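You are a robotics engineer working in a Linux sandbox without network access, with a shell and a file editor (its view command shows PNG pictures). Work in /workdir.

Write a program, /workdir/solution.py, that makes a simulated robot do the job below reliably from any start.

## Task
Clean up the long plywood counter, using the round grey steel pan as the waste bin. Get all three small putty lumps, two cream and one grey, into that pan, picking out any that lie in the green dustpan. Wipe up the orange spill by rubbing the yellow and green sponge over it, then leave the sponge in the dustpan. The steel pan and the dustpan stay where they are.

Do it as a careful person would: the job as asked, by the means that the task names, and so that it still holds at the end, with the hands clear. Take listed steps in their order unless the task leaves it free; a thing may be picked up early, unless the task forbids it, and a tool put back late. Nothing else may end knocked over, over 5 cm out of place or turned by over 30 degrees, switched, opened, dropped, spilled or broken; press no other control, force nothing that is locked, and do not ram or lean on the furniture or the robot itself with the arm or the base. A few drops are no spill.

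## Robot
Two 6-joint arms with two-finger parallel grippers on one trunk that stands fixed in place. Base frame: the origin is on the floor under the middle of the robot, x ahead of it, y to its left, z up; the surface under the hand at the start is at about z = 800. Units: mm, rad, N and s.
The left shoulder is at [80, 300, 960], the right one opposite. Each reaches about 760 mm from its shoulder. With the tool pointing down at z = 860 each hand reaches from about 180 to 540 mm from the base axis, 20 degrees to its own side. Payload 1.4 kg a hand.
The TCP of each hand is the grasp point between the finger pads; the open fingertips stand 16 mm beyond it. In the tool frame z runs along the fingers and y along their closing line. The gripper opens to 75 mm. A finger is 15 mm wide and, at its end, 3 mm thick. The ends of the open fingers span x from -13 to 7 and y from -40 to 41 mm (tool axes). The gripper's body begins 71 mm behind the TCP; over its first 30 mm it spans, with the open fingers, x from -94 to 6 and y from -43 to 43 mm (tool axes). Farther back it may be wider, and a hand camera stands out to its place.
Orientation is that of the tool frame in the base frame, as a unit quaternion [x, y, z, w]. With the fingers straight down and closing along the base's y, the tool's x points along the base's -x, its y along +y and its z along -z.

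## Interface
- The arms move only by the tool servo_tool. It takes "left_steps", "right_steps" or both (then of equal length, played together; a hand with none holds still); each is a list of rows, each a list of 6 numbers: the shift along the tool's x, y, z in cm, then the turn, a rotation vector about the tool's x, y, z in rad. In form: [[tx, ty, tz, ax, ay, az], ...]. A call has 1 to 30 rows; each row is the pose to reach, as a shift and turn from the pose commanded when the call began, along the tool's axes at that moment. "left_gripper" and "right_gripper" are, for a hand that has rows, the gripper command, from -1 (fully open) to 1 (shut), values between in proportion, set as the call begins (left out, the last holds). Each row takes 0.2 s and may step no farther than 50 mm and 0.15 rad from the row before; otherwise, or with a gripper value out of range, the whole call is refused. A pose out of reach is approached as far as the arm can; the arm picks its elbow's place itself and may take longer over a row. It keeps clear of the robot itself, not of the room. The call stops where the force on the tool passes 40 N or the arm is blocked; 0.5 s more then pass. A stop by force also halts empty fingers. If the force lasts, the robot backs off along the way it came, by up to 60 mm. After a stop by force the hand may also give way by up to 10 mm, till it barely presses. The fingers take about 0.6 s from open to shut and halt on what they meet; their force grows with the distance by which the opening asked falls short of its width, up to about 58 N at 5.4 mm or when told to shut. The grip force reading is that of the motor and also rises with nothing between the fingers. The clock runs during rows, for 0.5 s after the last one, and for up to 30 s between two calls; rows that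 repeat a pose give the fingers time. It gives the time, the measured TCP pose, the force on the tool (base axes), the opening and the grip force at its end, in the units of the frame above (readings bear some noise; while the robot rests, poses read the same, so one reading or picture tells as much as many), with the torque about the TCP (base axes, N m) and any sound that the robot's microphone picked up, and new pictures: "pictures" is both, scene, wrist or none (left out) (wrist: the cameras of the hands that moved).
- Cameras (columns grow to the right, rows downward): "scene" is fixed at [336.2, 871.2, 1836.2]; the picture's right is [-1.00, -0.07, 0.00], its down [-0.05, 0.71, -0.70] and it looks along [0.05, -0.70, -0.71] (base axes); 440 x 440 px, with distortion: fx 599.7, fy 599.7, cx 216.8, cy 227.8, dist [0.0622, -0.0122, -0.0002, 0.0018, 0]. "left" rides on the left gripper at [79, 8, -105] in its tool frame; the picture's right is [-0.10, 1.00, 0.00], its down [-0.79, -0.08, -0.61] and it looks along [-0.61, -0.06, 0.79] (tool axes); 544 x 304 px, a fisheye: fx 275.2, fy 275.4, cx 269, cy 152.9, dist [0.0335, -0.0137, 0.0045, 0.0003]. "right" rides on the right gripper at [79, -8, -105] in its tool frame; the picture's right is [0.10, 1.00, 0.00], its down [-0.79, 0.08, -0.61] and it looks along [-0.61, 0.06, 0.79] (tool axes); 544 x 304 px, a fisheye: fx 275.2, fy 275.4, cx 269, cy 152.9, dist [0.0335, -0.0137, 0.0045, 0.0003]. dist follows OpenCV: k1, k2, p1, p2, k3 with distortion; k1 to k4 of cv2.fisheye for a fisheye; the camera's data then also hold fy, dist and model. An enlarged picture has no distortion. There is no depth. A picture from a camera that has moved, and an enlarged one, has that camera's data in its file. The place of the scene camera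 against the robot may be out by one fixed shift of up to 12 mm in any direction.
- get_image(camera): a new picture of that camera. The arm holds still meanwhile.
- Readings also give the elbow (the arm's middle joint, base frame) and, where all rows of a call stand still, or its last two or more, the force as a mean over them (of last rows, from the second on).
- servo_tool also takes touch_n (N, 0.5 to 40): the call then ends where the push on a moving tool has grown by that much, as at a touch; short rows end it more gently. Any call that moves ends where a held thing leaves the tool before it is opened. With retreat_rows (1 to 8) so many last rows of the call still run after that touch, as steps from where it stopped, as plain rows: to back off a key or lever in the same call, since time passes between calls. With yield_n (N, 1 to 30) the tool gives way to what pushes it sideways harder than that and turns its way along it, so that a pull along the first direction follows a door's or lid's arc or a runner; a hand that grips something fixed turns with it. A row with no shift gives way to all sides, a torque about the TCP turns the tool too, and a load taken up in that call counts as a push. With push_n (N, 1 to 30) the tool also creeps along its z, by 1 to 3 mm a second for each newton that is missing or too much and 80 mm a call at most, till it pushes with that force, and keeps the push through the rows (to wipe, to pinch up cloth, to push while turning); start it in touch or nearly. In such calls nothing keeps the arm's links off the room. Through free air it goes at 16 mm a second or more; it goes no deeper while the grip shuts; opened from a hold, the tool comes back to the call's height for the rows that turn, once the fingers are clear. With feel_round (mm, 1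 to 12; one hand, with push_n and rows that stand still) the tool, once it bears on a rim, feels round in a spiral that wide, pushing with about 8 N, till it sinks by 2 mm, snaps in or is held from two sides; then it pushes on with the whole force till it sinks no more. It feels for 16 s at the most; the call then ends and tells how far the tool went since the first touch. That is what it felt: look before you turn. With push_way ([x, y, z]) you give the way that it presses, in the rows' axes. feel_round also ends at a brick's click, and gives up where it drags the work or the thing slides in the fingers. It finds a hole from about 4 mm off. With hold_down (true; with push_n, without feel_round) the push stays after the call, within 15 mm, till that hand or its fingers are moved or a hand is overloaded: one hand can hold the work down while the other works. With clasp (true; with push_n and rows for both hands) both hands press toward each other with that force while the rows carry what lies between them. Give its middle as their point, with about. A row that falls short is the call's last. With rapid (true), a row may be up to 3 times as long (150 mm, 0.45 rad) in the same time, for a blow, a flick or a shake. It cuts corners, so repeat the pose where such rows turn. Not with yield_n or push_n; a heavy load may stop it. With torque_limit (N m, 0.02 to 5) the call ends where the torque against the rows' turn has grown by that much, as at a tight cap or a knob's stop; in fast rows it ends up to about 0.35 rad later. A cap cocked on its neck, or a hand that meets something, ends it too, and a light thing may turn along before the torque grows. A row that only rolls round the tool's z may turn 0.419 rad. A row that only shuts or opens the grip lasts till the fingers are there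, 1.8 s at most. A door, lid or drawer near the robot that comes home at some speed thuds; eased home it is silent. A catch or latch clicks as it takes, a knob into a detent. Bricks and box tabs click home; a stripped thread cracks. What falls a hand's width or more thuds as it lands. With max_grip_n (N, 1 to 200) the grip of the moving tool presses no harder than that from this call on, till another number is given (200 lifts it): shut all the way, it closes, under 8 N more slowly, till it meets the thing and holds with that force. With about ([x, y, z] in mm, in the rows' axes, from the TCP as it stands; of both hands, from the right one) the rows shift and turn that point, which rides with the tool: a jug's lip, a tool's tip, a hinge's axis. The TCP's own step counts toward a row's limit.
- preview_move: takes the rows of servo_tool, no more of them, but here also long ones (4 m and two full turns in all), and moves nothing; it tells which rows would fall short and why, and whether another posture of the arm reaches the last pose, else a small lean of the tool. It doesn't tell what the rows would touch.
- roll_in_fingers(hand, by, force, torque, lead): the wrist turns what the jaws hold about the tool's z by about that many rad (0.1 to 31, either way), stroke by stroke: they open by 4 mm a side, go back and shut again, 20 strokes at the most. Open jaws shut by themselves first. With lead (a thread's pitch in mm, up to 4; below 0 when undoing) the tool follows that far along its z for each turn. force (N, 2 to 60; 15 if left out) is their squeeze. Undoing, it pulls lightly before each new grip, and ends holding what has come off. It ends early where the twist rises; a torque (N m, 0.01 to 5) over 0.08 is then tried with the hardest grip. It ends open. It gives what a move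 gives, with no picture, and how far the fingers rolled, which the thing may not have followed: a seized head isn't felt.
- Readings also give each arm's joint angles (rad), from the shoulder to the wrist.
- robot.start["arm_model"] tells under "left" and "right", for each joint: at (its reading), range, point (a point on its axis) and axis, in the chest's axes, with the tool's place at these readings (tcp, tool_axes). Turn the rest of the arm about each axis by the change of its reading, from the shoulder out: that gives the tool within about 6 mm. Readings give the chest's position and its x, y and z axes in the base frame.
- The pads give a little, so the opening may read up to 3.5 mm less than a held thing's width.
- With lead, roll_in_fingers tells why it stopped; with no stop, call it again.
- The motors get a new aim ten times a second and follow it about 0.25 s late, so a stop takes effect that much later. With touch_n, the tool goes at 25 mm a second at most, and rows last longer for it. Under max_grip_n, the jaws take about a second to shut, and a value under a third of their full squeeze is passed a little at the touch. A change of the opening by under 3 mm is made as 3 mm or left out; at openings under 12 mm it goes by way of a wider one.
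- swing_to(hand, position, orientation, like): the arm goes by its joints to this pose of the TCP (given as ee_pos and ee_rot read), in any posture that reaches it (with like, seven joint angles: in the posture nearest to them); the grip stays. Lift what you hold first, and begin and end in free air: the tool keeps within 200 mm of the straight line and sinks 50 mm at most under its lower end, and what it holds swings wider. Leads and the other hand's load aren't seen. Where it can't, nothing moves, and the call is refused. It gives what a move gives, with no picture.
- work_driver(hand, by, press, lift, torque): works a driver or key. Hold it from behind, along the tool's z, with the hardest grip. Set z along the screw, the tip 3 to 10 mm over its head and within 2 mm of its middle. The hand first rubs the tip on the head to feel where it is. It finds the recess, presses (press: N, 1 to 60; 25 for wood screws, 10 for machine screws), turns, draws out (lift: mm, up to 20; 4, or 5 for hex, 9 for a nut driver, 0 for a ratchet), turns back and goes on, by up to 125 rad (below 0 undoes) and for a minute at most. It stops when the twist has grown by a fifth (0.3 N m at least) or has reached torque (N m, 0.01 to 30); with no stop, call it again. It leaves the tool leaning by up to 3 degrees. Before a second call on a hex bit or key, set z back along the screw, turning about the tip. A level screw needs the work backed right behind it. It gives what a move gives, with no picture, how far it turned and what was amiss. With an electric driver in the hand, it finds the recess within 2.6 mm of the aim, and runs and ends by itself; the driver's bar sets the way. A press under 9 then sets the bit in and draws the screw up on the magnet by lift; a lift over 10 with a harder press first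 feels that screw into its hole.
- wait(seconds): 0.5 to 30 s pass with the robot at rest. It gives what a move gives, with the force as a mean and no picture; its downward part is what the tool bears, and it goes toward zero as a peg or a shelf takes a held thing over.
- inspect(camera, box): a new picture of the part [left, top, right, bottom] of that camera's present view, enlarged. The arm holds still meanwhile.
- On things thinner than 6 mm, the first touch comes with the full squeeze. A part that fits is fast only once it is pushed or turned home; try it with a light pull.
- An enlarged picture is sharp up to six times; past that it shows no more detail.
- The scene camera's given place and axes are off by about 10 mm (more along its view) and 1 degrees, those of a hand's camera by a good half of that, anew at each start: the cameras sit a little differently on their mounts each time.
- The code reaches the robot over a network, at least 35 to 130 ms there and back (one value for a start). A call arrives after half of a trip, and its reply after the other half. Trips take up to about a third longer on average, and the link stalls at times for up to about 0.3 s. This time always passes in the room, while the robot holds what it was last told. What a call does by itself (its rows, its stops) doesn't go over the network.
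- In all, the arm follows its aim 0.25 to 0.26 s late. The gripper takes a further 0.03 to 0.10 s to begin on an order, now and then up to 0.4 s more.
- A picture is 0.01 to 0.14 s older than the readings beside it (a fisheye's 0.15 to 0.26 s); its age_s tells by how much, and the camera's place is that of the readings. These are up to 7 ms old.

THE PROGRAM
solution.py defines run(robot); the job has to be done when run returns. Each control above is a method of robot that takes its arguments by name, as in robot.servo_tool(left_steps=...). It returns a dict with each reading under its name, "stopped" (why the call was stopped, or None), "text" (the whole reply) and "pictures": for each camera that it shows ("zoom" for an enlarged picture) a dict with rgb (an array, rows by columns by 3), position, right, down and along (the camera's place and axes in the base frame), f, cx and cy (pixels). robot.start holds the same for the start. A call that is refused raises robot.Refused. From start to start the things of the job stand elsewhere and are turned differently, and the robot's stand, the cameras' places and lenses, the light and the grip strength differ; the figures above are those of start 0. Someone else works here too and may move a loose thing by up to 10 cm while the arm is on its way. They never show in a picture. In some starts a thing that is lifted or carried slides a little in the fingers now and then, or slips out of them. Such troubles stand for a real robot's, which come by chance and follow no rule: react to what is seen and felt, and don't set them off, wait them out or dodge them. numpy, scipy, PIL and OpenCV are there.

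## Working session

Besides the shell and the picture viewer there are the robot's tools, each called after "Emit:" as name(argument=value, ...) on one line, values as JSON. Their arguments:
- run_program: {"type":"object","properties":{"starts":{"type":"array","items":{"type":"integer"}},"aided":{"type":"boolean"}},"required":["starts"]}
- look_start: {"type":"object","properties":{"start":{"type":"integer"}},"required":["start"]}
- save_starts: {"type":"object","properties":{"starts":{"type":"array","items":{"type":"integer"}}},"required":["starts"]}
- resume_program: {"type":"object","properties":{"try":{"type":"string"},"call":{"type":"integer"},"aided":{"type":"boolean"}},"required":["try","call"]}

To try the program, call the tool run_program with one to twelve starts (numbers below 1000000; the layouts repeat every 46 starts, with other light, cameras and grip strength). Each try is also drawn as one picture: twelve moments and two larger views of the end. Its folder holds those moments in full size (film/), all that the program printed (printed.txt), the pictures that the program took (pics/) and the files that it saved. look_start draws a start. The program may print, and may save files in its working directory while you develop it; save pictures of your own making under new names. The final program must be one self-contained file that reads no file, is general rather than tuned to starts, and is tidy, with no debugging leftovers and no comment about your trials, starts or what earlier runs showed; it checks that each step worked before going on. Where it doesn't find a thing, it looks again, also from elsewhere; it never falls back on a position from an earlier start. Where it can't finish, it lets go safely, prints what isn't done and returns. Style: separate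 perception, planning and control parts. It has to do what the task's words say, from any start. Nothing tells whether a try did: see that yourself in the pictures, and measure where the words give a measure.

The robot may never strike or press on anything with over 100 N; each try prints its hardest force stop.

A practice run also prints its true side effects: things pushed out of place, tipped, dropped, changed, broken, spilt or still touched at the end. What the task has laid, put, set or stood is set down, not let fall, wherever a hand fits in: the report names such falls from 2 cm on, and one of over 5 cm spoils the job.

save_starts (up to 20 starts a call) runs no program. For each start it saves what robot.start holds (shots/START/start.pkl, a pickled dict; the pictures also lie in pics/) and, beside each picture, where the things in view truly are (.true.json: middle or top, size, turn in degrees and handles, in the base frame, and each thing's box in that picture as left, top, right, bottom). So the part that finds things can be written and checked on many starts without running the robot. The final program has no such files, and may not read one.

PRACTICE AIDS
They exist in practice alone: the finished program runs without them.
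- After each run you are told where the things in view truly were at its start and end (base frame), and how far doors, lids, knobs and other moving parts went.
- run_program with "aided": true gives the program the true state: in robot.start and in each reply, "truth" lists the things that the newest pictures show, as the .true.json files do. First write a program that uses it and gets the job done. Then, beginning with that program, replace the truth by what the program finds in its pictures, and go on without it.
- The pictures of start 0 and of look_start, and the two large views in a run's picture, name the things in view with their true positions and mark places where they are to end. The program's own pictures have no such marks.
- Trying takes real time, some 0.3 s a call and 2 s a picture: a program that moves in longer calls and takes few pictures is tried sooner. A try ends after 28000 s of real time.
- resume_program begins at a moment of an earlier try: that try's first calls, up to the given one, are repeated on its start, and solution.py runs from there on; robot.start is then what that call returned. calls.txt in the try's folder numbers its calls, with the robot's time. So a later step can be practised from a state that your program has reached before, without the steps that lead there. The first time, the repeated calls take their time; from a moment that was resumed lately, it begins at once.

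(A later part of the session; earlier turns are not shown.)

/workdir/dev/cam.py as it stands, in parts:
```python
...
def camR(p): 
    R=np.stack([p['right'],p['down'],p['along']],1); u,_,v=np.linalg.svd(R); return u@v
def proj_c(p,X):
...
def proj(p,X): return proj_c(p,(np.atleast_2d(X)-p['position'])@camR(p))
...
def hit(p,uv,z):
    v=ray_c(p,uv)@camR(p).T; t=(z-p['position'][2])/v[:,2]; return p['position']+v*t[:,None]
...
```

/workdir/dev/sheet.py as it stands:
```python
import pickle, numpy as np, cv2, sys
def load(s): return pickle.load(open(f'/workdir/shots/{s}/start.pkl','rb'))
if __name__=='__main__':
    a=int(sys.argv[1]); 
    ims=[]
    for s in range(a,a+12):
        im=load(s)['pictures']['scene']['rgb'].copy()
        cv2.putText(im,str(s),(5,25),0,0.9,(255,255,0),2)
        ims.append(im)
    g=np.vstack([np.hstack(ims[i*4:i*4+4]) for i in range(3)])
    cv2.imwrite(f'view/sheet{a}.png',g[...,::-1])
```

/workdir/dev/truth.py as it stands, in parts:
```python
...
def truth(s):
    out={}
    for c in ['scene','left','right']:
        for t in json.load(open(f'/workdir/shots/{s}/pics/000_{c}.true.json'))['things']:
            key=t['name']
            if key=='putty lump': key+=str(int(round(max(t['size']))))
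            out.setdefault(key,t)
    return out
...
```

```bash
cd /workdir; cat > dev/shift.py <<'E'
import sys,pickle; sys.path.insert(0,'dev')
from cam import *
np.set_printoptions(precision=3,suppress=True,linewidth=200)
L=pickle.load(open(sys.argv[1],'rb')); h='right'
prev=None
for i,(n,k,r) in enumerate(L[1:]):
    if h+'_ee_pos' in r: last=r
    if h in r.get('pictures',{}):
        p=r['pictures'][h]; g=cv2.cvtColor(p['rgb'],cv2.COLOR_RGB2GRAY)
        if prev is not None:
            m=np.zeros_like(g); m[:115]=255
            pts=cv2.goodFeaturesToTrack(prev[1],100,0.02,6,mask=m)
            q,st,_=cv2.calcOpticalFlowPyrLK(prev[1],g,pts,None,winSize=(21,21),maxLevel=4)
            pred=proj(p,hit(prev[0],pts[:,0],800))
            print(i,n,last['t'],np.array(last[h+'_joint angles'])[[1,3,4]],'cam',p['position'],'flow',np.median((q-pts)[:,0],0).round(1),'pred',np.median(pred-pts[:,0],0).round(1))
        prev=(p,g)
E
python3 dev/shift.py runs/006_start0/log.pkl
```

```text
2 get_image 4.6 [1.047 0.408 1.269] cam [ 393.8  -21.1 1059.9] flow [-2.2 -1.5] pred [2.6 2.2]
3 get_image 4.6 [1.047 0.408 1.269] cam [ 394.6  -20.7 1055.5] flow [0.6 0.1] pred [2.8 2.2]
4 servo_tool 6.3 [1.063 0.387 1.269] cam [ 394.8  -20.5 1061.4] flow [-5.6 -3.8] pred [-6.8 -4. ]
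6 get_image 9.0 [1.063 0.396 1.267] cam [ 394.5  -20.5 1060.2] flow [23.  18.5] pred [1.1 1.4]
7 servo_tool 11.1 [1.026 0.422 1.246] cam [ 392.7  -21.6 1068.5] flow [-8.9 -3.2] pred [-8.6 -3.2]
9 get_image 13.8 [1.026 0.421 1.246] cam [ 392.7  -21.5 1068.6] flow [-0.1 -0.1] pred [-0.2 -0. ]
10 servo_tool 15.7 [1.051 0.372 1.269] cam [ 393.7  -20.8 1069.3] flow [-0.2 -0.4] pred [-0.6 -0.5]
12 get_image 18.4 [1.051 0.372 1.269] cam [ 393.7  -20.8 1069.2] flow [0.1 0.1] pred [0.  0.1]
13 servo_tool 19.6 [1.066 0.33  1.267] cam [ 398.6  -23.  1061.5] flow [11.2  2. ] pred [5.4 1.7]
14 get_image 19.6 [1.066 0.33  1.267] cam [ 398.6  -23.  1061.5] flow [-0.7 -0.7] pred [-0. -0.]
15 get_image 19.6 [1.066 0.33  1.267] cam [ 398.9  -22.9 1061. ] flow [-0.2 -0.2] pred [0.2 0. ]
16 servo_tool 21.2 [1.073 0.321 1.269] cam [ 399.3  -22.6 1060.5] flow [ 0.2 -0.6] pred [ 0.  -0.2]
18 get_image 23.9 [1.073 0.321 1.271] cam [ 399.3  -22.6 1060.6] flow [-0.  0.] pred [-0.1 -0. ]
19 servo_tool 25.9 [1.087 0.325 1.274] cam [ 400.1  -22.6 1054.2] flow [7.  4.7] pred [5.6 3.8]
21 get_image 28.7 [1.087 0.325 1.274] cam [ 400.1  -22.5 1054.4] flow [-0.2 -0.1] pred [-0.2 -0.1]
22 servo_tool 30.6 [1.093 0.298 1.29 ] cam [ 399.2  -22.4 1057.2] flow [-1.2 -1.5] pred [-1.5 -0.3]
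24 get_image 33.2 [1.091 0.3   1.29 ] cam [ 399.2  -22.3 1057.1] flow [0.1 0.2] pred [0.1 0.1]
25 servo_tool 34.4 [0.78  0.894 0.862] cam [ 389.2  -16.5 1048.4] flow [ 14.1 -14. ] pred [  0.6 -27.3]
26 get_image 34.4 [0.78  0.894 0.862] cam [ 388.3  -17.  1050.4] flow [ 1.2 -0.1] pred [-2.2 -1.5]
27 get_image 34.4 [0.78  0.894 0.862] cam [ 386.7  -17.8 1052.7] flow [ 0.1 -0. ] pred [-0.9 -0.1]
28 servo_tool 36.1 [0.766 0.915 0.866] cam [ 386.   -18.2 1049.4] flow [24.5 17.4] pred [3.8 4.4]
30 get_image 38.7 [0.768 0.906 0.866] cam [ 386.7  -17.6 1051.3] flow [-30.8 -28.8] pred [-1.5 -1.3]
31 servo_tool 40.7 [0.777 0.894 0.874] cam [ 387.3  -16.6 1050.6] flow [ 1.5 -0.2] pred [1.1 0.4]
33 get_image 43.3 [0.777 0.894 0.874] cam [ 387.3  -16.5 1050.6] flow [ 0. -0.] pred [-0.  0.]
34 servo_tool 45.2 [0.782 0.883 0.887] cam [ 386.8  -16.6 1051.4] flow [0.5 0.8] pred [0.5 1.1]
36 get_image 47.9 [0.782 0.883 0.887] cam [ 386.8  -16.5 1051.4] flow [-0.  0.] pred [-0.1  0. ]
37 servo_tool 49.7 [0.754 0.801 1.522] cam [ 343.8  -99.1 1118.2] flow [26.8 57.2] pred [22.2 78.8]
38 get_image 49.7 [0.754 0.801 1.522] cam [ 344.   -99.3 1118.1] flow [0.1 0.1] pred [ 0.1 -0.2]
39 get_image 49.7 [0.754 0.801 1.522] cam [ 344.1  -99.3 1118.1] flow [-0. -0.] pred [-0. -0.]
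40 servo_tool 51.3 [0.756 0.801 1.522] cam [ 344.1  -99.3 1118.1] flow [-0. -0.] pred [-0. -0.]
42 get_image 54.0 [0.754 0.801 1.522] cam [ 344.1  -99.4 1118.2] flow [-0.  -0.1] pred [-0. -0.]
43 servo_tool 55.9 [0.752 0.81  1.52 ] cam [ 343.6  -99.6 1118. ] flow [0.2 0.4] pred [0.2 0.5]
45 get_image 58.6 [0.752 0.81  1.52 ] cam [ 343.6  -99.6 1118. ] flow [ 0.  -0.1] pred [-0. -0.]
46 servo_tool 60.5 [0.752 0.806 1.524] cam [ 343.7  -99.9 1118.3] flow [0.  0.3] pred [-0.1  0.3]
48 get_image 63.2 [0.752 0.806 1.524] cam [ 343.7  -99.9 1118.4] flow [-0.1 -0.1] pred [-0.1 -0.1]
```

```bash
cd /workdir; cat > dev/tmap.py <<'E'
import sys,json,pickle; sys.path.insert(0,'/workdir/dev')
from sheet import load; from cam import *; from truth import truth
from scipy.spatial.transform import Rotation as Rot
np.set_printoptions(precision=1,suppress=True,linewidth=200)
RES=2.0; X0,X1,Y0,Y1=290,850,-760,700
xs=np.arange(X0,X1,RES); ys=np.arange(Y0,Y1,RES); GX,GY=np.meshgrid(xs,ys,indexing='ij')
def moved(p,x):
    R=Rot.from_rotvec(x[3:]).as_matrix()@camR(p); q=dict(p); q.update(position=p['position']+x[:3],right=R[:,0],down=R[:,1],along=R[:,2]); return q
def offset(things):
    for t in things:
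        if t['name']=='masonry bit': return np.array([t['centre'][0]-720,t['centre'][1]-199,0.])
def off_of(s):
    T=truth(s%46); return np.round((np.array(T['dustpan']['centre'])-[462,-270,832])/50)*50
def woodmask(rgb):
    im=cv2.GaussianBlur(rgb.astype(np.float32),(0,0),1.2)+4
    c=np.log(im[...,0]/im[...,2]); g=np.log(im[...,1]/im[...,0])
    k=(c>0.1)&(c<0.55)&(g<0)&(g>-0.3); m=np.median(c[k]); mg=np.median(g[k])
    ok=(c>m*0.62)&(c<m*1.45)&(abs(g-mg)<0.06)
    ok=cv2.erode(ok.astype(np.uint8),np.ones((7,7),np.uint8)); ok[:2]=0; ok[-2:]=0; ok[:,:2]=0; ok[:,-2:]=0
    return ok
class Pic:
    def __init__(s,p,off,things=()):
        s.p0=p; s.off=off; s.x=np.zeros(6); s.g=np.log(cv2.cvtColor(p['rgb'],cv2.COLOR_RGB2GRAY).astype(np.float32)+4); s.m=woodmask(p['rgb']).astype(np.float32)
        s.free=np.ones(GX.shape,np.uint8)
        for t in things:
            if t['name'] in('putty lump','drip pan'):
                c=np.array(t['centre'])-off; s.free[np.hypot(GX-c[0],GY-c[1])<t['size'][0]/2+22]=0
        s.free[GX<300]=0
    def p(s): return moved(s.p0,s.x)
    def warp(s,lo=1.0,hi=6):
        p=s.p(); C=p['position']-s.off
        c=C+p['along']*(C[2]-800)/max(0.5,-p['along'][2])*0.6; r=(C[2]-800)*2.2
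        i0,i1=np.searchsorted(xs,[c[0]-r,c[0]+r]); j0,j1=np.searchsorted(ys,[c[1]-r,c[1]+r]); sl=np.s_[i0:i1,j0:j1]
        P=np.stack([GX[sl],GY[sl],np.full(GX[sl].shape,800.)],-1)
        uv=proj(p,P.reshape(-1,3)+s.off).astype(np.float32).reshape(*P.shape[:2],2)
        g=cv2.remap(s.g,uv[...,0],uv[...,1],cv2.INTER_LINEAR); m=(cv2.remap(s.m,uv[...,0],uv[...,1],cv2.INTER_LINEAR)>0.99).astype(np.float32)*s.free[sl]
        v=P-C; d=np.linalg.norm(v,axis=-1); px=d*d/(C[2]-800)/275
        m*=px<4
        f=lambda sg: cv2.GaussianBlur(g*m,(0,0),sg)/(cv2.GaussianBlur(m,(0,0),sg)+1e-6)
        b=(f(lo)-f(hi))*m; w=m*np.minimum(1,(1.5/px)**2)*np.clip(cv2.GaussianBlur(m,(0,0),3)*2-1,0,1)
        return sl,b.astype(np.float32),w.astype(np.float32),v
    def coarse(s,M,r=22):
        best=None; x0=s.x.copy()
        for yaw in (0,-0.04,0.04):
            s.x=x0+[0,0,0,0,0,yaw]
            sl,b,w,v=s.warp(2,8); Mp=np.pad(cv2.GaussianBlur(M,(0,0),1.7),r)[sl[0].start:sl[0].stop+2*r,sl[1].start:sl[1].stop+2*r]
            b=np.clip(b,-.1,.1); Mp=np.clip(Mp,-.1,.1)
            cc=cv2.matchTemplate(Mp,b*w,cv2.TM_CCORR)/np.sqrt(cv2.matchTemplate(Mp*Mp,w,cv2.TM_CCORR).clip(1e-3)*(b*b*w).sum()); i,j=np.unravel_index(cc.argmax(),cc.shape)
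            if best is None or cc.max()>best[0]: best=(cc.max(),s.x+[(i-r)*RES,(j-r)*RES,0,0,0,0])
        s.x=best[1]
    def align(s,M,W,scales=(3,3,3,2,2,2,1,1,1,1)):
        for sg in scales:
            sl,b,w,v=s.warp(1); m=M[sl]
            if sg>1: b=cv2.GaussianBlur(b,(0,0),sg); m=cv2.GaussianBlur(m,(0,0),sg)
            w=w*W[sl]; gx,gy=np.gradient((m+b)/2,RES); k=w>0.02
            if k.sum()<500: s.cc=0; return
            gx,gy,v,w,r=gx[k],gy[k],v[k],w[k],(b-m)[k]
            a=np.stack([gx,gy,-(gx*v[:,0]+gy*v[:,1])/v[:,2]],1); J=np.c_[a,np.cross(v,a)]
            w=w/(1+(r/0.03)**2); Pr=np.diag([1/20**2]*3+[1/0.08**2]*3)*0.003
            d=np.linalg.solve((J*w[:,None]).T@J+Pr,(J*w[:,None]).T@r-Pr@s.x)
            s.x=np.r_[s.x[:3]+d[:3],(Rot.from_rotvec(d[3:])*Rot.from_rotvec(s.x[3:])).as_rotvec()]
        s.cc=(w*b[k]*m[k]).sum()/np.sqrt((w*b[k]**2).sum()*(w*m[k]**2).sum()+1e-12)
def build(P):
    M=np.zeros(GX.shape,np.float32); W=M.copy()
    for p in P:
        sl,b,w,v=p.warp(); M[sl]+=b*w; W[sl]+=w
    return M/(W+0.05),W/(W+0.3)
if __name__=='__main__':
    P=[]
    for s in range(60):
        T=list(truth(s).values())
        for c in('left','right'):
            q=Pic(load(s)['pictures'][c],off_of(s),T); q.s=s; q.c=c
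            q.anch=[(np.array(t['centre']),[(t['box'][0]+t['box'][2])/2,(t['box'][1]+t['box'][3])/2]) for t in json.load(open(f'/workdir/shots/{s}/pics/000_{c}.true.json'))['things'] if t['name']=='putty lump' and 'box' in t and 60<t['box'][0]<440]
            if q.anch: q.x[:3]=np.mean([a-hit(q.p0,uv,a[2])[0] for a,uv in q.anch],0)
            P.append(q)
    for n,k,r in pickle.load(open('runs/004_start0/log.pkl','rb'))[1:5]:
        for c in('left','right'):
            q=Pic(r['pictures'][c],off_of(0),list(truth(0).values())); q.anch=[]; q.s=-1; P.append(q)
    M,W=build([P[2*12],P[2*12+1]])
    for it in range(10):
        for q in P:
            if it<2 or q.cc<0.4: q.x[2:]=0; q.coarse(M)
            q.align(M,W) if it<3 else q.align(M,W,(2,1,1))
        G=[q for q in P if q.cc>0.4]
        A=np.array([np.r_[hit(q.p(),uv,a[2])[0,:2]-q.off[:2],(a-q.off)[:2]] for q in G for a,uv in q.anch])
        S,_=cv2.estimateAffinePartial2D(A[:,:2].copy(),A[:,2:].copy(),method=cv2.LMEDS); sc=np.hypot(S[0,0],S[1,0]); an=np.arctan2(S[1,0],S[0,0])
        e=A[:,:2]@S[:,:2].T+S[:,2]-A[:,2:]
        print(it,len(G),np.median([q.cc for q in P]),sc,np.degrees(an),'anchor rms',np.sqrt((e**2).mean(0)),flush=True)
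        for q in P:
            C=q.p()['position']-q.off; C=np.r_[S@[C[0],C[1],1],800+(C[2]-800)*sc]
            q.x=np.r_[C+q.off-q.p0['position'],(Rot.from_rotvec([0,0,an])*Rot.from_rotvec(q.x[3:])).as_rotvec()]
        M,W=build(G)
    pickle.dump((M,W,{(q.s,q.c):(q.x,q.cc) for q in P if q.s>=0}),open('dev/map.pkl','wb'))
    cv2.imwrite('view/w.png',np.clip(128+M*900,0,255).astype(np.uint8)[::-1,::-1])
    for c in('left','right'):
        X=np.array([np.r_[q.x[:3],np.degrees(q.x[3:])] for q in G if q.s>=0 and q.c==c]); print(c,len(X),X.mean(0),X.std(0))
E
time python3 dev/tmap.py
```

```text
0 128 0.9644872 1.0521300518604464 0.30721469393097856 anchor rms [ 6.6 21.3]
1 128 0.9705392 1.0001527441065012 -0.057595207278608535 anchor rms [ 6.  23.7]
2 128 0.9641852 0.9947225885175435 -0.11183022878653275 anchor rms [ 5.1 21.3]
3 128 0.9696622 0.9991571784566424 0.07447777519266031 anchor rms [ 5.  20.8]
4 128 0.9730897 0.9480033359772122 -0.07917293461736842 anchor rms [4.8 9. ]
5 128 0.97412395 0.999206930049151 0.050803830662192774 anchor rms [4.7 8.7]
6 128 0.97472316 1.001542494143356 -0.009910628166681477 anchor rms [4.5 8.7]
7 128 0.9752855 0.999790995398358 -0.013185184255051077 anchor rms [4.4 8.5]
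8 128 0.9754751 0.9988259676428811 0.007364605120828678 anchor rms [4.4 8.3]
9 128 0.97557867 1.0000771913957203 -0.005944333817458082 anchor rms [4.3 8.3]
left 60 [11.7  0.1 -3.9  0.   0.6 -1.7] [6.3 5.7 6.6 1.6 2.4 2.1]
right 60 [ 4.1 -9.5  9.5  0.   0.7  0.9] [ 8.1 12.3 10.6  2.2  3.1  2.1]
real	2m29.813s
user	3m53.495s
sys	0m31.359s
```

View /workdir/view/w.png

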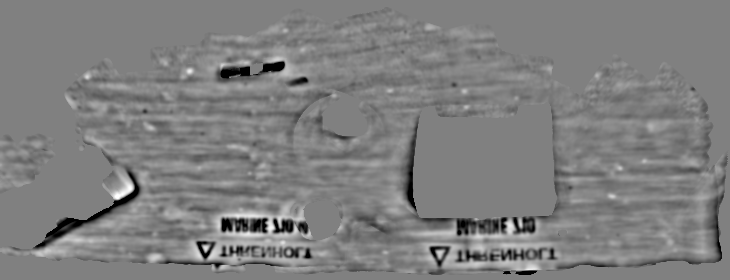

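```bash
cd /workdir; sed -i 's#px=d\*d/(C\[2\]-800)/275#px=d*d/(C[2]-800)/p["f"]#' dev/tmap.py; cat > dev/tmap2.py <<'E'
from tmap import *
def boxes(s,c): return [t for t in json.load(open(f'/workdir/shots/{s}/pics/000_{c}.true.json'))['things'] if 'box' in t]
def regauge(P,G):
    A=np.array([np.r_[hit(q.p(),uv,a[2])[0,:2]-q.off[:2],(a-q.off)[:2]] for q in G for a,uv in q.anch])
    X=np.c_[A[:,:2]-[480,0],np.ones(len(A))]; co=np.linalg.lstsq(X,A[:,2:]-A[:,:2],rcond=None)[0]
    print(len(G),np.median([q.cc for q in P]),'affine',(co[:2]*100).ravel(),co[2],'rms',np.sqrt(((A[:,2:]-A[:,:2]-X@co)**2).mean(0)),flush=True)
    return co
P=[]
for s in range(60):
    q=Pic(load(s)['pictures']['scene'],off_of(s),list(truth(s).values())); q.s=s; q.c='scene'
    q.anch=[(np.array(t['centre']),[(t['box'][0]+t['box'][2])/2,(t['box'][1]+t['box'][3])/2]) for t in boxes(s,'scene') if t['name'] in('putty lump','masonry bit')]
    q.x[:3]=np.mean([a-hit(q.p0,uv,a[2])[0] for a,uv in q.anch],0); P.append(q)
M,W=build(P)
for it in range(5):
    for q in P: q.align(M,W,(2,2,1,1))
    G=[q for q in P if q.cc>0.6]; co=regauge(P,G)
    for q in P: q.x[:2]+=co[2]
    M,W=build(G)
S=G; P=[]
for s in range(60):
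    for c in('left','right'):
        q=Pic(load(s)['pictures'][c],off_of(s),list(truth(s).values())); q.s=s; q.c=c
        q.anch=[(np.array(t['centre']),[(t['box'][0]+t['box'][2])/2,(t['box'][1]+t['box'][3])/2]) for t in boxes(s,c) if t['name']=='putty lump' and 60<t['box'][0]<440]
        q.coarse(M); q.align(M,W); P.append(q)
for it in range(2):
    G=[q for q in P if q.cc>0.6]; regauge(P,G)
    M,W=build(G+S)
    for q in P: q.align(M,W,(1,1,1))
pickle.dump((M,W,{(q.s,q.c):(q.x,q.cc) for q in P}),open('dev/map.pkl','wb'))
cv2.imwrite('view/w.png',np.clip(128+M*900,0,255).astype(np.uint8)[::-1,::-1])
for c in('left','right'):
    X=np.array([np.r_[q.x[:3],np.degrees(q.x[3:])] for q in G if q.s>=0 and q.c==c]); print(c,len(X),X.mean(0),X.std(0))
E
time python3 dev/tmap2.py
```

```text
58 0.8579223 affine [-0.7 -0.8  0.3 -0.4] [0.4 0.3] rms [3.3 6.2]
58 0.935796 affine [-0.6 -0.8  0.3 -0.3] [-0.1  0. ] rms [3.3 6.5]
59 0.93793344 affine [-0.6 -1.   0.4 -0.3] [-0.3 -0. ] rms [3.9 6.8]
59 0.93764013 affine [-0.6 -1.   0.4 -0.3] [-0.   0.1] rms [4.1 6.9]
59 0.9378118 affine [-0.7 -1.   0.4 -0.3] [-0.   0.1] rms [4.4 7. ]
119 0.9548381 affine [ 0.1  0.  -0.5 -1. ] [3.2 0.3] rms [2.7 7. ]
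119 0.97705185 affine [ 0.1 -0.  -0.4 -1. ] [3.2 0.3] rms [2.6 7. ]
left 60 [-0.9  2.9  1.6 -0.2 -0.3 -0.6] [6.5 5.9 6.7 1.6 2.4 2.1]
right 59 [ 0.6 -1.2  0.2  0.2 -0.4 -0.5] [5.7 6.9 7.4 1.9 2.1 2.1]
real	1m21.713s
user	2m12.382s
sys	0m10.903s
```

View /workdir/view/w.png

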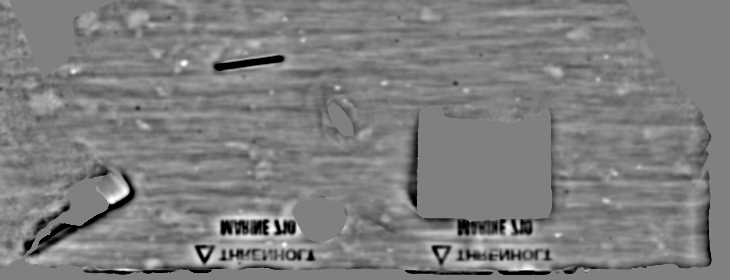

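```bash
cd /workdir; cat > dev/tips.py <<'E'
from tmap import *
from scipy.optimize import least_squares
def fingermask(rgb):
    im=cv2.GaussianBlur(rgb.astype(np.float32),(0,0),0.7)+4
    c=np.log(im[...,0]/im[...,2]); g=np.log(im[...,1]**2/im[...,0]/im[...,2])/2; v=im.mean(2)
    k=(c>0.08)&(c<0.55)&(g<0.08); m=np.median(c[k]); mv=np.median(v[k]); mg=np.median(g[k])
    return ((c<m*0.5-0.03)&(abs(g-mg)<0.1)&(v<mv*0.95)).astype(np.uint8)
def tips(rgb,p,h):
    m=cv2.morphologyEx(fingermask(rgb),cv2.MORPH_OPEN,np.ones((2,2),np.uint8)); out=[]
    for x0,x1 in((150,255),(300,390)) if h=='left' else ((150,240),(285,390)):
        sub=m[70:230,x0:x1]; n,l,st,_=cv2.connectedComponentsWithStats(sub); k=1+st[1:,4].argmax(); yy,xx=np.nonzero(l==k)
        t=yy.min(); out.append([x0+xx[yy<=t+2].mean(),70+t-0.5])
    return np.array(out)
def nominal(d,h):
    p=d['pictures'][h]; Q=Rot.from_quat(d[h+'_ee_rot']).as_matrix(); return Q.T@(p['position']-d[h+'_ee_pos']),Q.T@camR(p)
TIP=np.array([[7,-39,16.],[7,39,16.]])
def mount(d,h):
    p=d['pictures'][h]; uv=tips(p['rgb'],p,h); c,Rm=nominal(d,h)
    f=lambda x: np.r_[(proj_c(p,(TIP-c-x[:3])@(Rot.from_rotvec(x[3:]).as_matrix()@Rm))-uv).ravel(),x[:3]/7,x[3:]/0.01]
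    o=least_squares(f,np.zeros(6)); return c+o.x[:3],Rot.from_rotvec(o.x[3:]).as_matrix()@Rm,o,uv
if __name__=='__main__':
    M,W,X=pickle.load(open('dev/map.pkl','rb'))
    for h in('left','right'):
        A=[]
        for s in range(60):
            d=load(s); c,Rm,o,uv=mount(d,h); x,cc=X[(s,h)]
            q=moved(d['pictures'][h],x); Qt=camR(q)@Rm.T; tip=q['position']+Qt@(TIP.mean(0)-c)
            Q=Rot.from_quat(d[h+'_ee_rot']).as_matrix()
            if cc>0.8: A.append(np.r_[o.x[:3],abs(o.fun[:4]).max(),tip-d[h+'_ee_pos']-Q@TIP.mean(0),np.degrees(Rot.from_matrix(Qt@Q.T).as_rotvec())])
        A=np.array(A); print(h,'median',np.median(A,0),'\n   mad',1.48*np.median(abs(A-np.median(A,0)),0),'\n  max',abs(A).max(0))
        print(A[:8])
E
python3 dev/tips.py
```

```text
left median [ 1.1 -0.5  0.7  0.2  0.7  2.2  3.3 -0.3 -0.5 -0.8] 
   mad [4.7 3.7 5.4 0.2 0.5 0.8 0.9 1.6 2.6 1.9] 
  max [11.7  9.6 12.9  0.8  1.6  3.6  5.7  4.5  6.   5.2]
[[ 1.1  3.4 -2.6  0.4  0.6  2.   3.6 -1.9 -1.6  1. ]
 [ 3.   4.   0.6  0.1 -1.3  2.1  4.8 -1.4  6.  -0.4]
 [-5.9  2.4 11.4  0.2 -0.5  3.1  3.9  0.8  4.4  1.1]
 [-1.5  7.   4.7  0.7  0.8  1.7  1.6 -0.8 -2.  -2.7]
 [ 8.8 -1.2 -7.6  0.7  0.8  3.1  3.6  0.1 -3.8 -1.3]
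 [-0.7 -1.3  0.6  0.2  0.9  3.6  3.3  1.8  0.5 -0.4]
 [-1.  -2.8 -3.8  0.4  0.5  2.4  3.3  1.7  1.  -2.5]
 [ 5.9 -4.9 -5.2  0.2  0.5  2.2  3.7  2.3 -2.6 -0.3]]
right median [-0.3  0.1  1.9  0.3  0.2 -0.8  3.7  0.4 -0.2 -0.4] 
   mad [4.6 3.4 6.1 0.2 1.  1.5 1.3 2.1 2.6 2.6] 
  max [ 8.9  8.3 16.8  0.8  7.8 11.6  6.9  4.3  5.4  5. ]
[[ 5.5  5.   6.4  0.1  1.5 -1.2  1.3  1.4 -4.8  2.2]
 [-1.   1.8  1.1  0.4 -0.  -1.8  4.8 -4.2  0.7 -0.2]
 [ 1.   1.7 -4.   0.5 -0.5 -1.5  5.1 -1.2  2.4  1.2]
 [-0.5 -4.7  1.1  0.1  7.8  6.8  1.   4.1 -0.2 -1.4]
 [-8.8  0.5  2.5  0.3  0.8 -0.9  3.  -1.9 -2.8 -1. ]
 [-0.6 -2.3 -1.3  0.4  1.1 -1.5  3.4  0.7 -4.   1.5]
 [-1.5  1.1  7.3  0.1 -1.  -6.5  2.5 -1.2 -2.3 -1.2]
 [-4.9 -7.1 -1.6  0.2  3.5  1.8  0.7  2.8  0.1  1.8]]
```

```bash
cd /workdir; cat > dev/locate.py <<'E'
from tips import *
M,W,X=pickle.load(open('/workdir/dev/map.pkl','rb'))
def locate(p,s,things,x0=None):
    q=Pic(p,off_of(s),things)
    if x0 is not None: q.x=x0.copy(); q.align(M,W)
    if x0 is None or q.cc<0.8:
        q.x=np.zeros(6) if x0 is None else x0.copy(); q.coarse(M,30); q.align(M,W); q.align(M,W,(2,1,1))
    return q
if __name__=='__main__':
    run=sys.argv[1]; s=int(run.rstrip('/').split('start')[-1]); L=pickle.load(open(run+'/log.pkl','rb')); d=L[0][2]
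    for h in sys.argv[2:]:
        c,Rm,o,uv=mount(d,h); c0,R0=nominal(d,h); x0=None
        for i,(n,k,r) in enumerate(L):
            if h+'_ee_pos' in r: last=r
            if h in r.get('pictures',{}):
                p=r['pictures'][h]; q=locate(p,s,list(truth(s%46).values()),x0); t=q.p()
                if q.cc>0.8: x0=q.x
                Q=camR(p)@R0.T; P=p['position']-Q@c0
                Qt=camR(t)@Rm.T; tip=t['position']+Qt@(TIP.mean(0)-c)
                print(h[0],i,n[:5],f"{last['t']:.1f} cc{q.cc:.2f}",P.round(),np.round(np.array(last[h+'_joint angles'])[[0,1,3,4,5,6]],2).tolist(),'tip err',tip-P-Q@TIP.mean(0),'rot',np.degrees(Rot.from_matrix(Qt@Q.T).as_rotvec()))
E
python3 dev/locate.py runs/004_start0 left right; python3 dev/locate.py runs/006_start0 right
```

```text
l 0 start 0.0 cc0.98 [397. 300. 886.] [-0.0, 0.47, 1.62, 1.05, 1.56, -0.0] tip err [0.6 2.1 3.5] rot [-1.9 -1.6  1. ]
l 1 servo 1.6 cc0.98 [299. 299. 995.] [0.0, 0.05, 1.72, 1.38, 1.57, -0.0] tip err [1.4 1.3 4.1] rot [-1.7 -1.6  1.1]
l 2 servo 3.2 cc0.98 [298. 149. 999.] [0.49, 0.18, 1.56, 1.4, 1.56, 0.48] tip err [-1.8  1.9  5.9] rot [-1.5 -0.6  1. ]
l 3 servo 4.7 cc0.96 [ 417.  198. 1001.] [0.26, 0.41, 1.23, 1.34, 1.61, 0.26] tip err [-4.3 -1.3  6.2] rot [-1.7 -0.6  0.6]
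l 4 servo 8.5 cc0.97 [423. 198. 998.] [0.38, 0.48, 1.15, 1.51, 1.57, -1.18] tip err [-1.9  0.4  4.1] rot [-2.3 -0.4  1.6]
l 7 servo 12.6 cc0.99 [421. 349. 906.] [-0.12, 0.54, 1.43, 1.16, 1.57, -0.13] tip err [0.5 0.4 4.2] rot [-1.9 -1.9  0.3]
l 8 servo 13.9 cc0.98 [422. 349. 863.] [-0.12, 0.58, 1.54, 1.0, 1.58, -0.13] tip err [0.5 0.6 3.1] rot [-1.9 -1.8  0.8]
l 25 servo 31.1 cc0.97 [418. 350. 897.] [-0.13, 0.55, 1.45, 1.14, 1.57, -0.12] tip err [2.1 1.  1. ] rot [-1.8 -1.8  0.7]
r 0 start 0.0 cc0.97 [ 394. -300.  885.] [0.0, 0.47, 1.63, 1.06, 1.58, -0.0] tip err [ 1.5 -1.2  1.3] rot [ 1.4 -4.8  2.2]
r 1 servo 1.6 cc0.97 [ 300. -300.  995.] [0.0, 0.05, 1.71, 1.39, 1.57, -0.0] tip err [1.8 0.1 0.9] rot [ 1.3 -5.   2.2]
r 2 servo 3.2 cc0.97 [ 300. -201.  999.] [0.34, 0.11, 1.64, 1.4, 1.57, 0.33] tip err [0.  4.1 2.9] rot [ 2.8 -4.1  2. ]
r 3 servo 4.7 cc0.94 [ 416. -197.  999.] [0.27, 0.41, 1.23, 1.34, 1.61, 0.27] tip err [-3.1  4.8  6.3] rot [ 2.2 -4.1  2.3]
r 4 servo 8.5 cc0.94 [ 422. -202.  998.] [0.38, 0.48, 1.16, 1.5, 1.57, -1.18] tip err [-0.5  9.3  4.8] rot [ 2.9 -4.1  1.4]
r 7 servo 12.6 cc0.97 [ 351. -300.  999.] [0.0, 0.25, 1.47, 1.43, 1.57, -0.01] tip err [1.2 0.6 2.2] rot [ 1.4 -4.9  2.7]
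r 0 start 0.0 cc0.97 [ 394. -300.  885.] [0.0, 0.47, 1.63, 1.06, 1.58, -0.0] tip err [ 1.5 -1.2  1.3] rot [ 1.4 -4.8  2.2]
r 2 servo 4.6 cc0.31 [470.  56. 993.] [0.49, 1.05, 0.41, 1.27, 0.91, 0.64] tip err [-30.5  33.5  22.2] rot [ 0.3 -0.7 -0.1]
r 3 get_i 4.6 cc0.32 [470.  57. 988.] [0.49, 1.05, 0.41, 1.27, 0.91, 0.64] tip err [-23.4  39.4  27.9] rot [ 0.1  0.2 -0.3]
r 4 get_i 4.6 cc0.33 [470.  57. 982.] [0.49, 1.05, 0.41, 1.27, 0.91, 0.64] tip err [-15.3  38.8  27.6] rot [ 0.7  1.1 -0.8]
r 5 servo 6.3 cc0.32 [472.  58. 991.] [0.49, 1.06, 0.39, 1.27, 0.91, 0.64] tip err [51.  35.5 36.3] rot [0.9 4.8 2.9]
r 7 get_i 9.0 cc0.95 [472.  58. 989.] [0.49, 1.06, 0.4, 1.27, 0.91, 0.64] tip err [-12.7  -5.5   4.6] rot [ 2.7 -4.9  1.8]
r 8 servo 11.1 cc0.94 [ 472.   58. 1001.] [0.49, 1.03, 0.42, 1.25, 0.9, 0.64] tip err [-14.7  -6.4   4.8] rot [ 2.8 -5.1  1.8]
r 10 get_i 13.8 cc0.94 [ 472.   58. 1001.] [0.49, 1.03, 0.42, 1.25, 0.9, 0.64] tip err [-14.6  -6.3   4.7] rot [ 2.8 -5.1  1.8]
r 11 servo 15.7 cc0.95 [ 473.   59. 1002.] [0.49, 1.05, 0.37, 1.27, 0.9, 0.64] tip err [-15.   -6.8   4.7] rot [ 2.7 -5.   1.8]
r 13 get_i 18.4 cc0.95 [ 473.   59. 1002.] [0.49, 1.05, 0.37, 1.27, 0.9, 0.64] tip err [-15.1  -6.8   4.7] rot [ 2.7 -5.   1.8]
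r 14 servo 19.6 cc0.81 [482.  55. 998.] [0.49, 1.07, 0.33, 1.27, 0.96, 0.6] tip err [-12.8  -7.1   4.1] rot [ 2.8 -5.   2.1]
r 15 get_i 19.6 cc0.81 [482.  55. 998.] [0.49, 1.07, 0.33, 1.27, 0.96, 0.6] tip err [-11.9  -6.9   4.5] rot [ 2.9 -5.2  2.2]
r 16 get_i 19.6 cc0.81 [482.  56. 998.] [0.49, 1.07, 0.33, 1.27, 0.96, 0.6] tip err [-12.3  -6.9   5.4] rot [ 2.9 -5.2  2.2]
r 17 servo 21.2 cc0.81 [483.  56. 997.] [0.49, 1.07, 0.32, 1.27, 0.96, 0.6] tip err [-10.8  -5.8   5.6] rot [ 2.9 -5.2  2.1]
r 19 get_i 23.9 cc0.82 [483.  56. 997.] [0.49, 1.07, 0.32, 1.27, 0.96, 0.6] tip err [-10.6  -5.7   5.2] rot [ 2.9 -5.2  2.1]
r 20 servo 25.9 cc0.84 [483.  55. 988.] [0.49, 1.09, 0.32, 1.27, 0.96, 0.6] tip err [-12.6  -7.4   7.7] rot [ 2.8 -4.8  2.1]
r 22 get_i 28.7 cc0.83 [483.  55. 989.] [0.49, 1.09, 0.32, 1.27, 0.96, 0.6] tip err [-12.6  -7.5   7.6] rot [ 2.8 -4.8  2.2]
r 23 servo 30.6 cc0.81 [482.  55. 992.] [0.49, 1.09, 0.3, 1.29, 0.96, 0.59] tip err [-10.6  -6.    5.8] rot [ 2.8 -5.1  2.1]
r 25 get_i 33.2 cc0.81 [482.  55. 992.] [0.49, 1.09, 0.3, 1.29, 0.96, 0.59] tip err [-10.9  -6.7   6.9] rot [ 2.8 -4.9  2.1]
r 26 servo 34.4 cc0.64 [484.  56. 995.] [0.5, 0.78, 0.89, 0.86, 1.04, 0.66] tip err [-69.5  18.6  21.2] rot [-0.4 -3.   0.1]
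r 27 get_i 34.4 cc0.64 [484.  55. 998.] [0.5, 0.78, 0.89, 0.86, 1.04, 0.66] tip err [-68.6   5.3  24.1] rot [ 0.7 -1.7  1.2]
r 28 get_i 34.4 cc0.65 [ 482.   55. 1001.] [0.5, 0.78, 0.89, 0.86, 1.04, 0.66] tip err [-66.7 -19.6  22.8] rot [ 4.9 -1.   2.2]
r 29 servo 36.1 cc0.44 [481.  54. 995.] [0.5, 0.77, 0.92, 0.87, 1.04, 0.66] tip err [-23.5   3.8  21.9] rot [-0.  -2.6 -0.8]
r 31 get_i 38.7 cc0.81 [482.  54. 997.] [0.5, 0.77, 0.91, 0.87, 1.04, 0.66] tip err [-7.1 -5.6 13. ] rot [ 2.9 -5.1  2.4]
r 32 servo 40.7 cc0.81 [482.  55. 996.] [0.5, 0.78, 0.89, 0.87, 1.04, 0.67] tip err [-6.9 -5.1 13.9] rot [ 2.8 -4.9  2.3]
r 34 get_i 43.3 cc0.81 [482.  55. 996.] [0.5, 0.78, 0.89, 0.87, 1.04, 0.67] tip err [-6.8 -5.6 13.8] rot [ 2.9 -5.   2.5]
r 35 servo 45.2 cc0.81 [481.  55. 996.] [0.5, 0.78, 0.88, 0.89, 1.04, 0.67] tip err [-6.5 -5.1 13.3] rot [ 2.9 -5.   2.4]
r 37 get_i 47.9 cc0.82 [481.  55. 996.] [0.5, 0.78, 0.88, 0.89, 1.04, 0.67] tip err [-6.8 -5.1 13.3] rot [ 2.8 -5.1  2.4]
r 38 servo 49.7 cc0.95 [ 400.  -29. 1024.] [0.39, 0.75, 0.8, 1.52, 0.89, 0.48] tip err [-4.2  2.8  0.3] rot [ 3.4 -5.5  1.7]
r 39 get_i 49.7 cc0.95 [ 400.  -29. 1023.] [0.39, 0.75, 0.8, 1.52, 0.89, 0.48] tip err [-4.5  2.9  0.7] rot [ 3.4 -5.4  1.7]
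r 40 get_i 49.7 cc0.95 [ 400.  -29. 1023.] [0.39, 0.75, 0.8, 1.52, 0.89, 0.48] tip err [-4.8  2.8  0.7] rot [ 3.4 -5.5  1.7]
r 41 servo 51.3 cc0.95 [ 400.  -29. 1023.] [0.39, 0.76, 0.8, 1.52, 0.89, 0.48] tip err [-4.7  2.9  0.7] rot [ 3.4 -5.4  1.7]
r 43 get_i 54.0 cc0.95 [ 400.  -29. 1024.] [0.39, 0.75, 0.8, 1.52, 0.89, 0.48] tip err [-4.8  2.9  0.6] rot [ 3.4 -5.5  1.7]
r 44 servo 55.9 cc0.95 [ 400.  -29. 1023.] [0.39, 0.75, 0.81, 1.52, 0.89, 0.48] tip err [-5.   3.   0.5] rot [ 3.4 -5.6  1.7]
r 46 get_i 58.6 cc0.95 [ 400.  -29. 1023.] [0.39, 0.75, 0.81, 1.52, 0.89, 0.48] tip err [-4.8  2.8  0.6] rot [ 3.4 -5.5  1.7]
r 47 servo 60.5 cc0.95 [ 400.  -29. 1023.] [0.39, 0.75, 0.81, 1.52, 0.89, 0.48] tip err [-4.8  2.7  0.8] rot [ 3.3 -5.4  1.7]
r 49 get_i 63.2 cc0.95 [ 400.  -29. 1024.] [0.39, 0.75, 0.81, 1.52, 0.89, 0.48] tip err [-4.7  2.7  0.7] rot [ 3.3 -5.4  1.7]
```

```bash
cd /workdir; mkdir -p src; cat > src/a_geometry.py <<'E'
"""Clean up a counter: putty lumps into the steel pan, wipe the spill, sponge into the dustpan.

Parts: geometry, perception, planning, control, job.  Units are mm, rad, N and s.
"""
from dataclasses import dataclass, field
from itertools import combinations, product

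import cv2
import numpy as np
from scipy import ndimage
from scipy.optimize import least_squares
from scipy.spatial.transform import Rotation

# =====================================================================================
# Geometry: poses, the arm and the hand
# =====================================================================================

TABLE_Z = 800.0
UP = np.array([0.0, 0.0, 1.0])
SIDES = {"left": 1.0, "right": -1.0}
MAX_GAP = 75.0

ARM_BASE = np.array([60.0, 300.0, 960.0])
SHOULDER_OUT, UPPER_ARM, FOREARM, WRIST_LINK, ELBOW_CRANK = 20.0, 264.0, 252.3, 74.0, 0.2405
WRIST_TO_TCP = np.array([44.0, 0.0, 166.3])
JOINT_LOW = np.array([-1.9, -0.6, 0.3, -1.47, -1.4, -1.98])
JOINT_HIGH = np.array([1.9, 1.9, 2.7, 1.47, 1.4, 1.98])


def turn(rotvec):
    return Rotation.from_rotvec(rotvec).as_matrix()


def rotvec_of(matrix):
    return Rotation.from_matrix(matrix).as_rotvec()


def heading(angle):
    return np.array([np.cos(angle), np.sin(angle), 0.0])


def attitude(yaw=0.0, pitch=0.0, lean=0.0):
    """Fingers down, then leaned along their closing line, pitched forward about it, and yawed."""
    return Rotation.from_euler("xyz", [lean, -pitch, yaw]).as_matrix() @ np.diag([-1.0, 1.0, -1.0])


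@dataclass
class Pose:
    p: np.ndarray
    R: np.ndarray

    def __post_init__(self):
        self.p = np.asarray(self.p, float)

    def __matmul__(self, other):
        return Pose(self.p + self.R @ other.p, self.R @ other.R)

    def inverse(self):
        return Pose(-self.R.T @ self.p, self.R.T)

    def apply(self, points):
        return points @ self.R.T + self.p

    def shifted(self, shift):
        return Pose(self.p + shift, self.R)

    def offset_by(self, error):
        """This pose with a shift (error[:3]) and a turn about its origin (error[3:]), in base axes."""
        return Pose(self.p + error[:3], turn(error[3:]) @ self.R)

    def error_to(self, other):
        return np.r_[other.p - self.p, rotvec_of(other.R @ self.R.T)]


def arm_base(side):
    return ARM_BASE * [1.0, SIDES[side], 1.0]


def joints_for(side, pose):
    """Joint angles (swivel, shoulder, elbow, wrist pitch, wrist yaw, roll); the elbow is straight beyond reach."""
    wrist = pose.p - pose.R @ WRIST_TO_TCP - arm_base(side)
    swivel = np.arctan2(wrist[1], wrist[0])
    out, across, z = heading(swivel), heading(swivel + np.pi / 2), pose.R[:, 2]
    link = np.arctan2(z @ out, z[2]) % (2 * np.pi)
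    r = wrist @ out - SHOULDER_OUT - WRIST_LINK * np.sin(link)
    h = wrist[2] - WRIST_LINK * np.cos(link)
    bend = np.arccos(np.clip((r * r + h * h - UPPER_ARM ** 2 - FOREARM ** 2) / (2 * UPPER_ARM * FOREARM), -1, 1))
    shoulder = np.arctan2(r, h) - np.arctan2(FOREARM * np.sin(bend), UPPER_ARM + FOREARM * np.cos(bend))
    elbow = bend + ELBOW_CRANK
    x0 = np.cos(link) * out - np.sin(link) * UP
    roll = np.arctan2(-x0 @ pose.R[:, 1], x0 @ pose.R[:, 0])
    return np.array([swivel, shoulder, elbow, link - shoulder - elbow, np.arcsin(z @ across), roll])


def pose_for(side, joints):
    swivel, shoulder, elbow, pitch, yaw, roll = joints
    out, across = heading(swivel), heading(swivel + np.pi / 2)

    def ray(angle):
        return np.sin(angle) * out + np.cos(angle) * UP

    link = shoulder + elbow + pitch
    wrist = (arm_base(side) + SHOULDER_OUT * out + UPPER_ARM * ray(shoulder)
             + FOREARM * ray(shoulder + elbow - ELBOW_CRANK) + WRIST_LINK * ray(link))
    z = np.cos(yaw) * ray(link) + np.sin(yaw) * across
    x = turn(z * roll) @ ray(link + np.pi / 2)
    R = np.column_stack([x, np.cross(z, x), z])
    return Pose(wrist + R @ WRIST_TO_TCP, R)
E
cat > dev/e4.py <<'E'
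import pickle
np.set_printoptions(precision=1,suppress=True,linewidth=200)
LOG=[]
class A:
    def __init__(s,robot):
        s.r=robot; s.last=dict(robot.start); s.aim={h:s.pose(h) for h in SIDES}; LOG.append(('start',{},robot.start))
    def pose(s,h): return Pose(s.last[h+'_ee_pos'],Rotation.from_quat(s.last[h+'_ee_rot']).as_matrix())
    def call(s,name,**k):
        r=getattr(s.r,name)(**k); LOG.append((name,k,r)); s.last.update(r); return r
    def go(s,T,step=40,line=False,grip={},**k):
        n=2
        for h,t in T.items():
            e=s.aim[h].error_to(t); n=max(n,1.6*np.linalg.norm(e[:3])/step,1.6*np.linalg.norm(e[3:])/0.12)
        n=min(30,int(np.ceil(n))); u=(1-np.cos(np.pi*np.arange(1,n+1)/n))/2
        for h,t in T.items():
            a=s.aim[h]; q0,q1=joints_for(h,a),joints_for(h,t)
            path=[a.offset_by(a.error_to(t)*x) if line else pose_for(h,q0+(q1-q0)*x) for x in u]
            k[h+'_steps']=[[float(v) for v in np.r_[(a.inverse()@p).p/10,rotvec_of((a.inverse()@p).R)]] for p in path]
            if h in grip: k[h+'_gripper']=grip[h]
        r=s.call('servo_tool',**k)
        for h,t in T.items():
            s.aim[h]=t; e=t.error_to(s.pose(h))
            print(f"t{r['t']:.1f} {h} {t.p} q3 {joints_for(h,t)[2]:.2f} err {e[:3]} {np.degrees(e[3:])} F {r[h+'_contact_force']} gap {r[h+'_finger_gap']}",r['stopped'] or '',[x for x in r if 'reach' in x])
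        return r
    def series(s,h,n):
        z=[]
        for i in range(n): z.append(s.call('get_image',camera=h)['pictures'][h]['position'][2])
        print('   cam z',np.array(z))
def run(robot):
    a=A(robot); d=np.radians
    try:
        a.go({h:a.aim[h].shifted(UP*90) for h in SIDES},line=True,pictures='wrist')
        for x,y,pitch in ((330,330,0),(480,330,18),(480,150,20),(330,130,0)):
            a.go({h:Pose([x,y*g,990],attitude(0,d(pitch))) for h,g in SIDES.items()},grip={h:0.9 for h in SIDES})
            a.call('wait',seconds=0.5)
            for h in SIDES: a.call('get_image',camera=h)
        a.call('get_image',camera='scene')
        if SWING:
            a.go({'left':Pose([300,400,990],attitude())})
            for P,yaw,pitch in (([617,20,930],30,45),([617,20,930],30,55),([700,10,920],26,62),([500,-100,900],20,20)):
                a.go({'right':Pose(P,attitude(d(yaw),d(pitch)))}); a.series('right',6)
                a.go({'right':Pose(np.array(P)-UP*20,attitude(d(yaw),d(pitch)))},step=8,line=True); a.series('right',4)
                a.go({'right':Pose([400,-150,950],attitude())})
    finally: pickle.dump(LOG,open('log.pkl','wb'))
E
python3 - <<'E'
import sys; sys.path.insert(0,'/workdir/src')
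from a_geometry import *
for s in SIDES:
  for P,a in (([617,20,930],(.5,.8,.2)),([400,200*SIDES[s],830],(1.5,.1,-.2))):
    p=Pose(P,attitude(*a)); q=joints_for(s,p); print(q.round(2),p.error_to(pose_for(s,q)).round(3))
for x,y,pitch in ((330,330,0),(480,330,18),(480,150,20),(330,130,0)): print(joints_for('left',Pose([x,y,990],attitude(0,np.radians(pitch)))).round(2))
for P,yaw,pitch in (([617,20,930],30,45),([617,20,930],30,55),([700,10,920],26,62)): print(joints_for('right',Pose(P,attitude(np.radians(yaw),np.radians(pitch)))).round(2))
E
(cat src/a_geometry.py; echo SWING=True; cat dev/e4.py) > solution.py
```

```text
[-0.61  1.25  0.24  1.46  0.8  -1.12] [-68.197  48.061 -27.286   0.     -0.      0.   ]
[-0.22  0.29  2.13  0.54  0.13 -1.7 ] [ 0.  0.  0. -0. -0. -0.]
[ 0.47  1.1   0.51  0.73  0.22 -0.02] [ 0.  0.  0. -0.  0.  0.]
[ 0.4   0.34  2.06  0.52 -0.   -1.09] [ 0.  0.  0. -0.  0.  0.]
[0.1  0.16 1.61 1.37 0.   0.1 ]
[ 0.07  0.47  1.2   1.16 -0.02  0.07]
[-0.36  0.56  1.07  1.19  0.12 -0.34]
[-0.5   0.33  1.4   1.41  0.   -0.5 ]
[ 0.52  1.12  0.47  0.77  0.   -0.  ]
[ 0.52  0.86  1.06  0.26  0.   -0.  ]
[ 0.45  1.22  0.5   0.33  0.   -0.  ]
```

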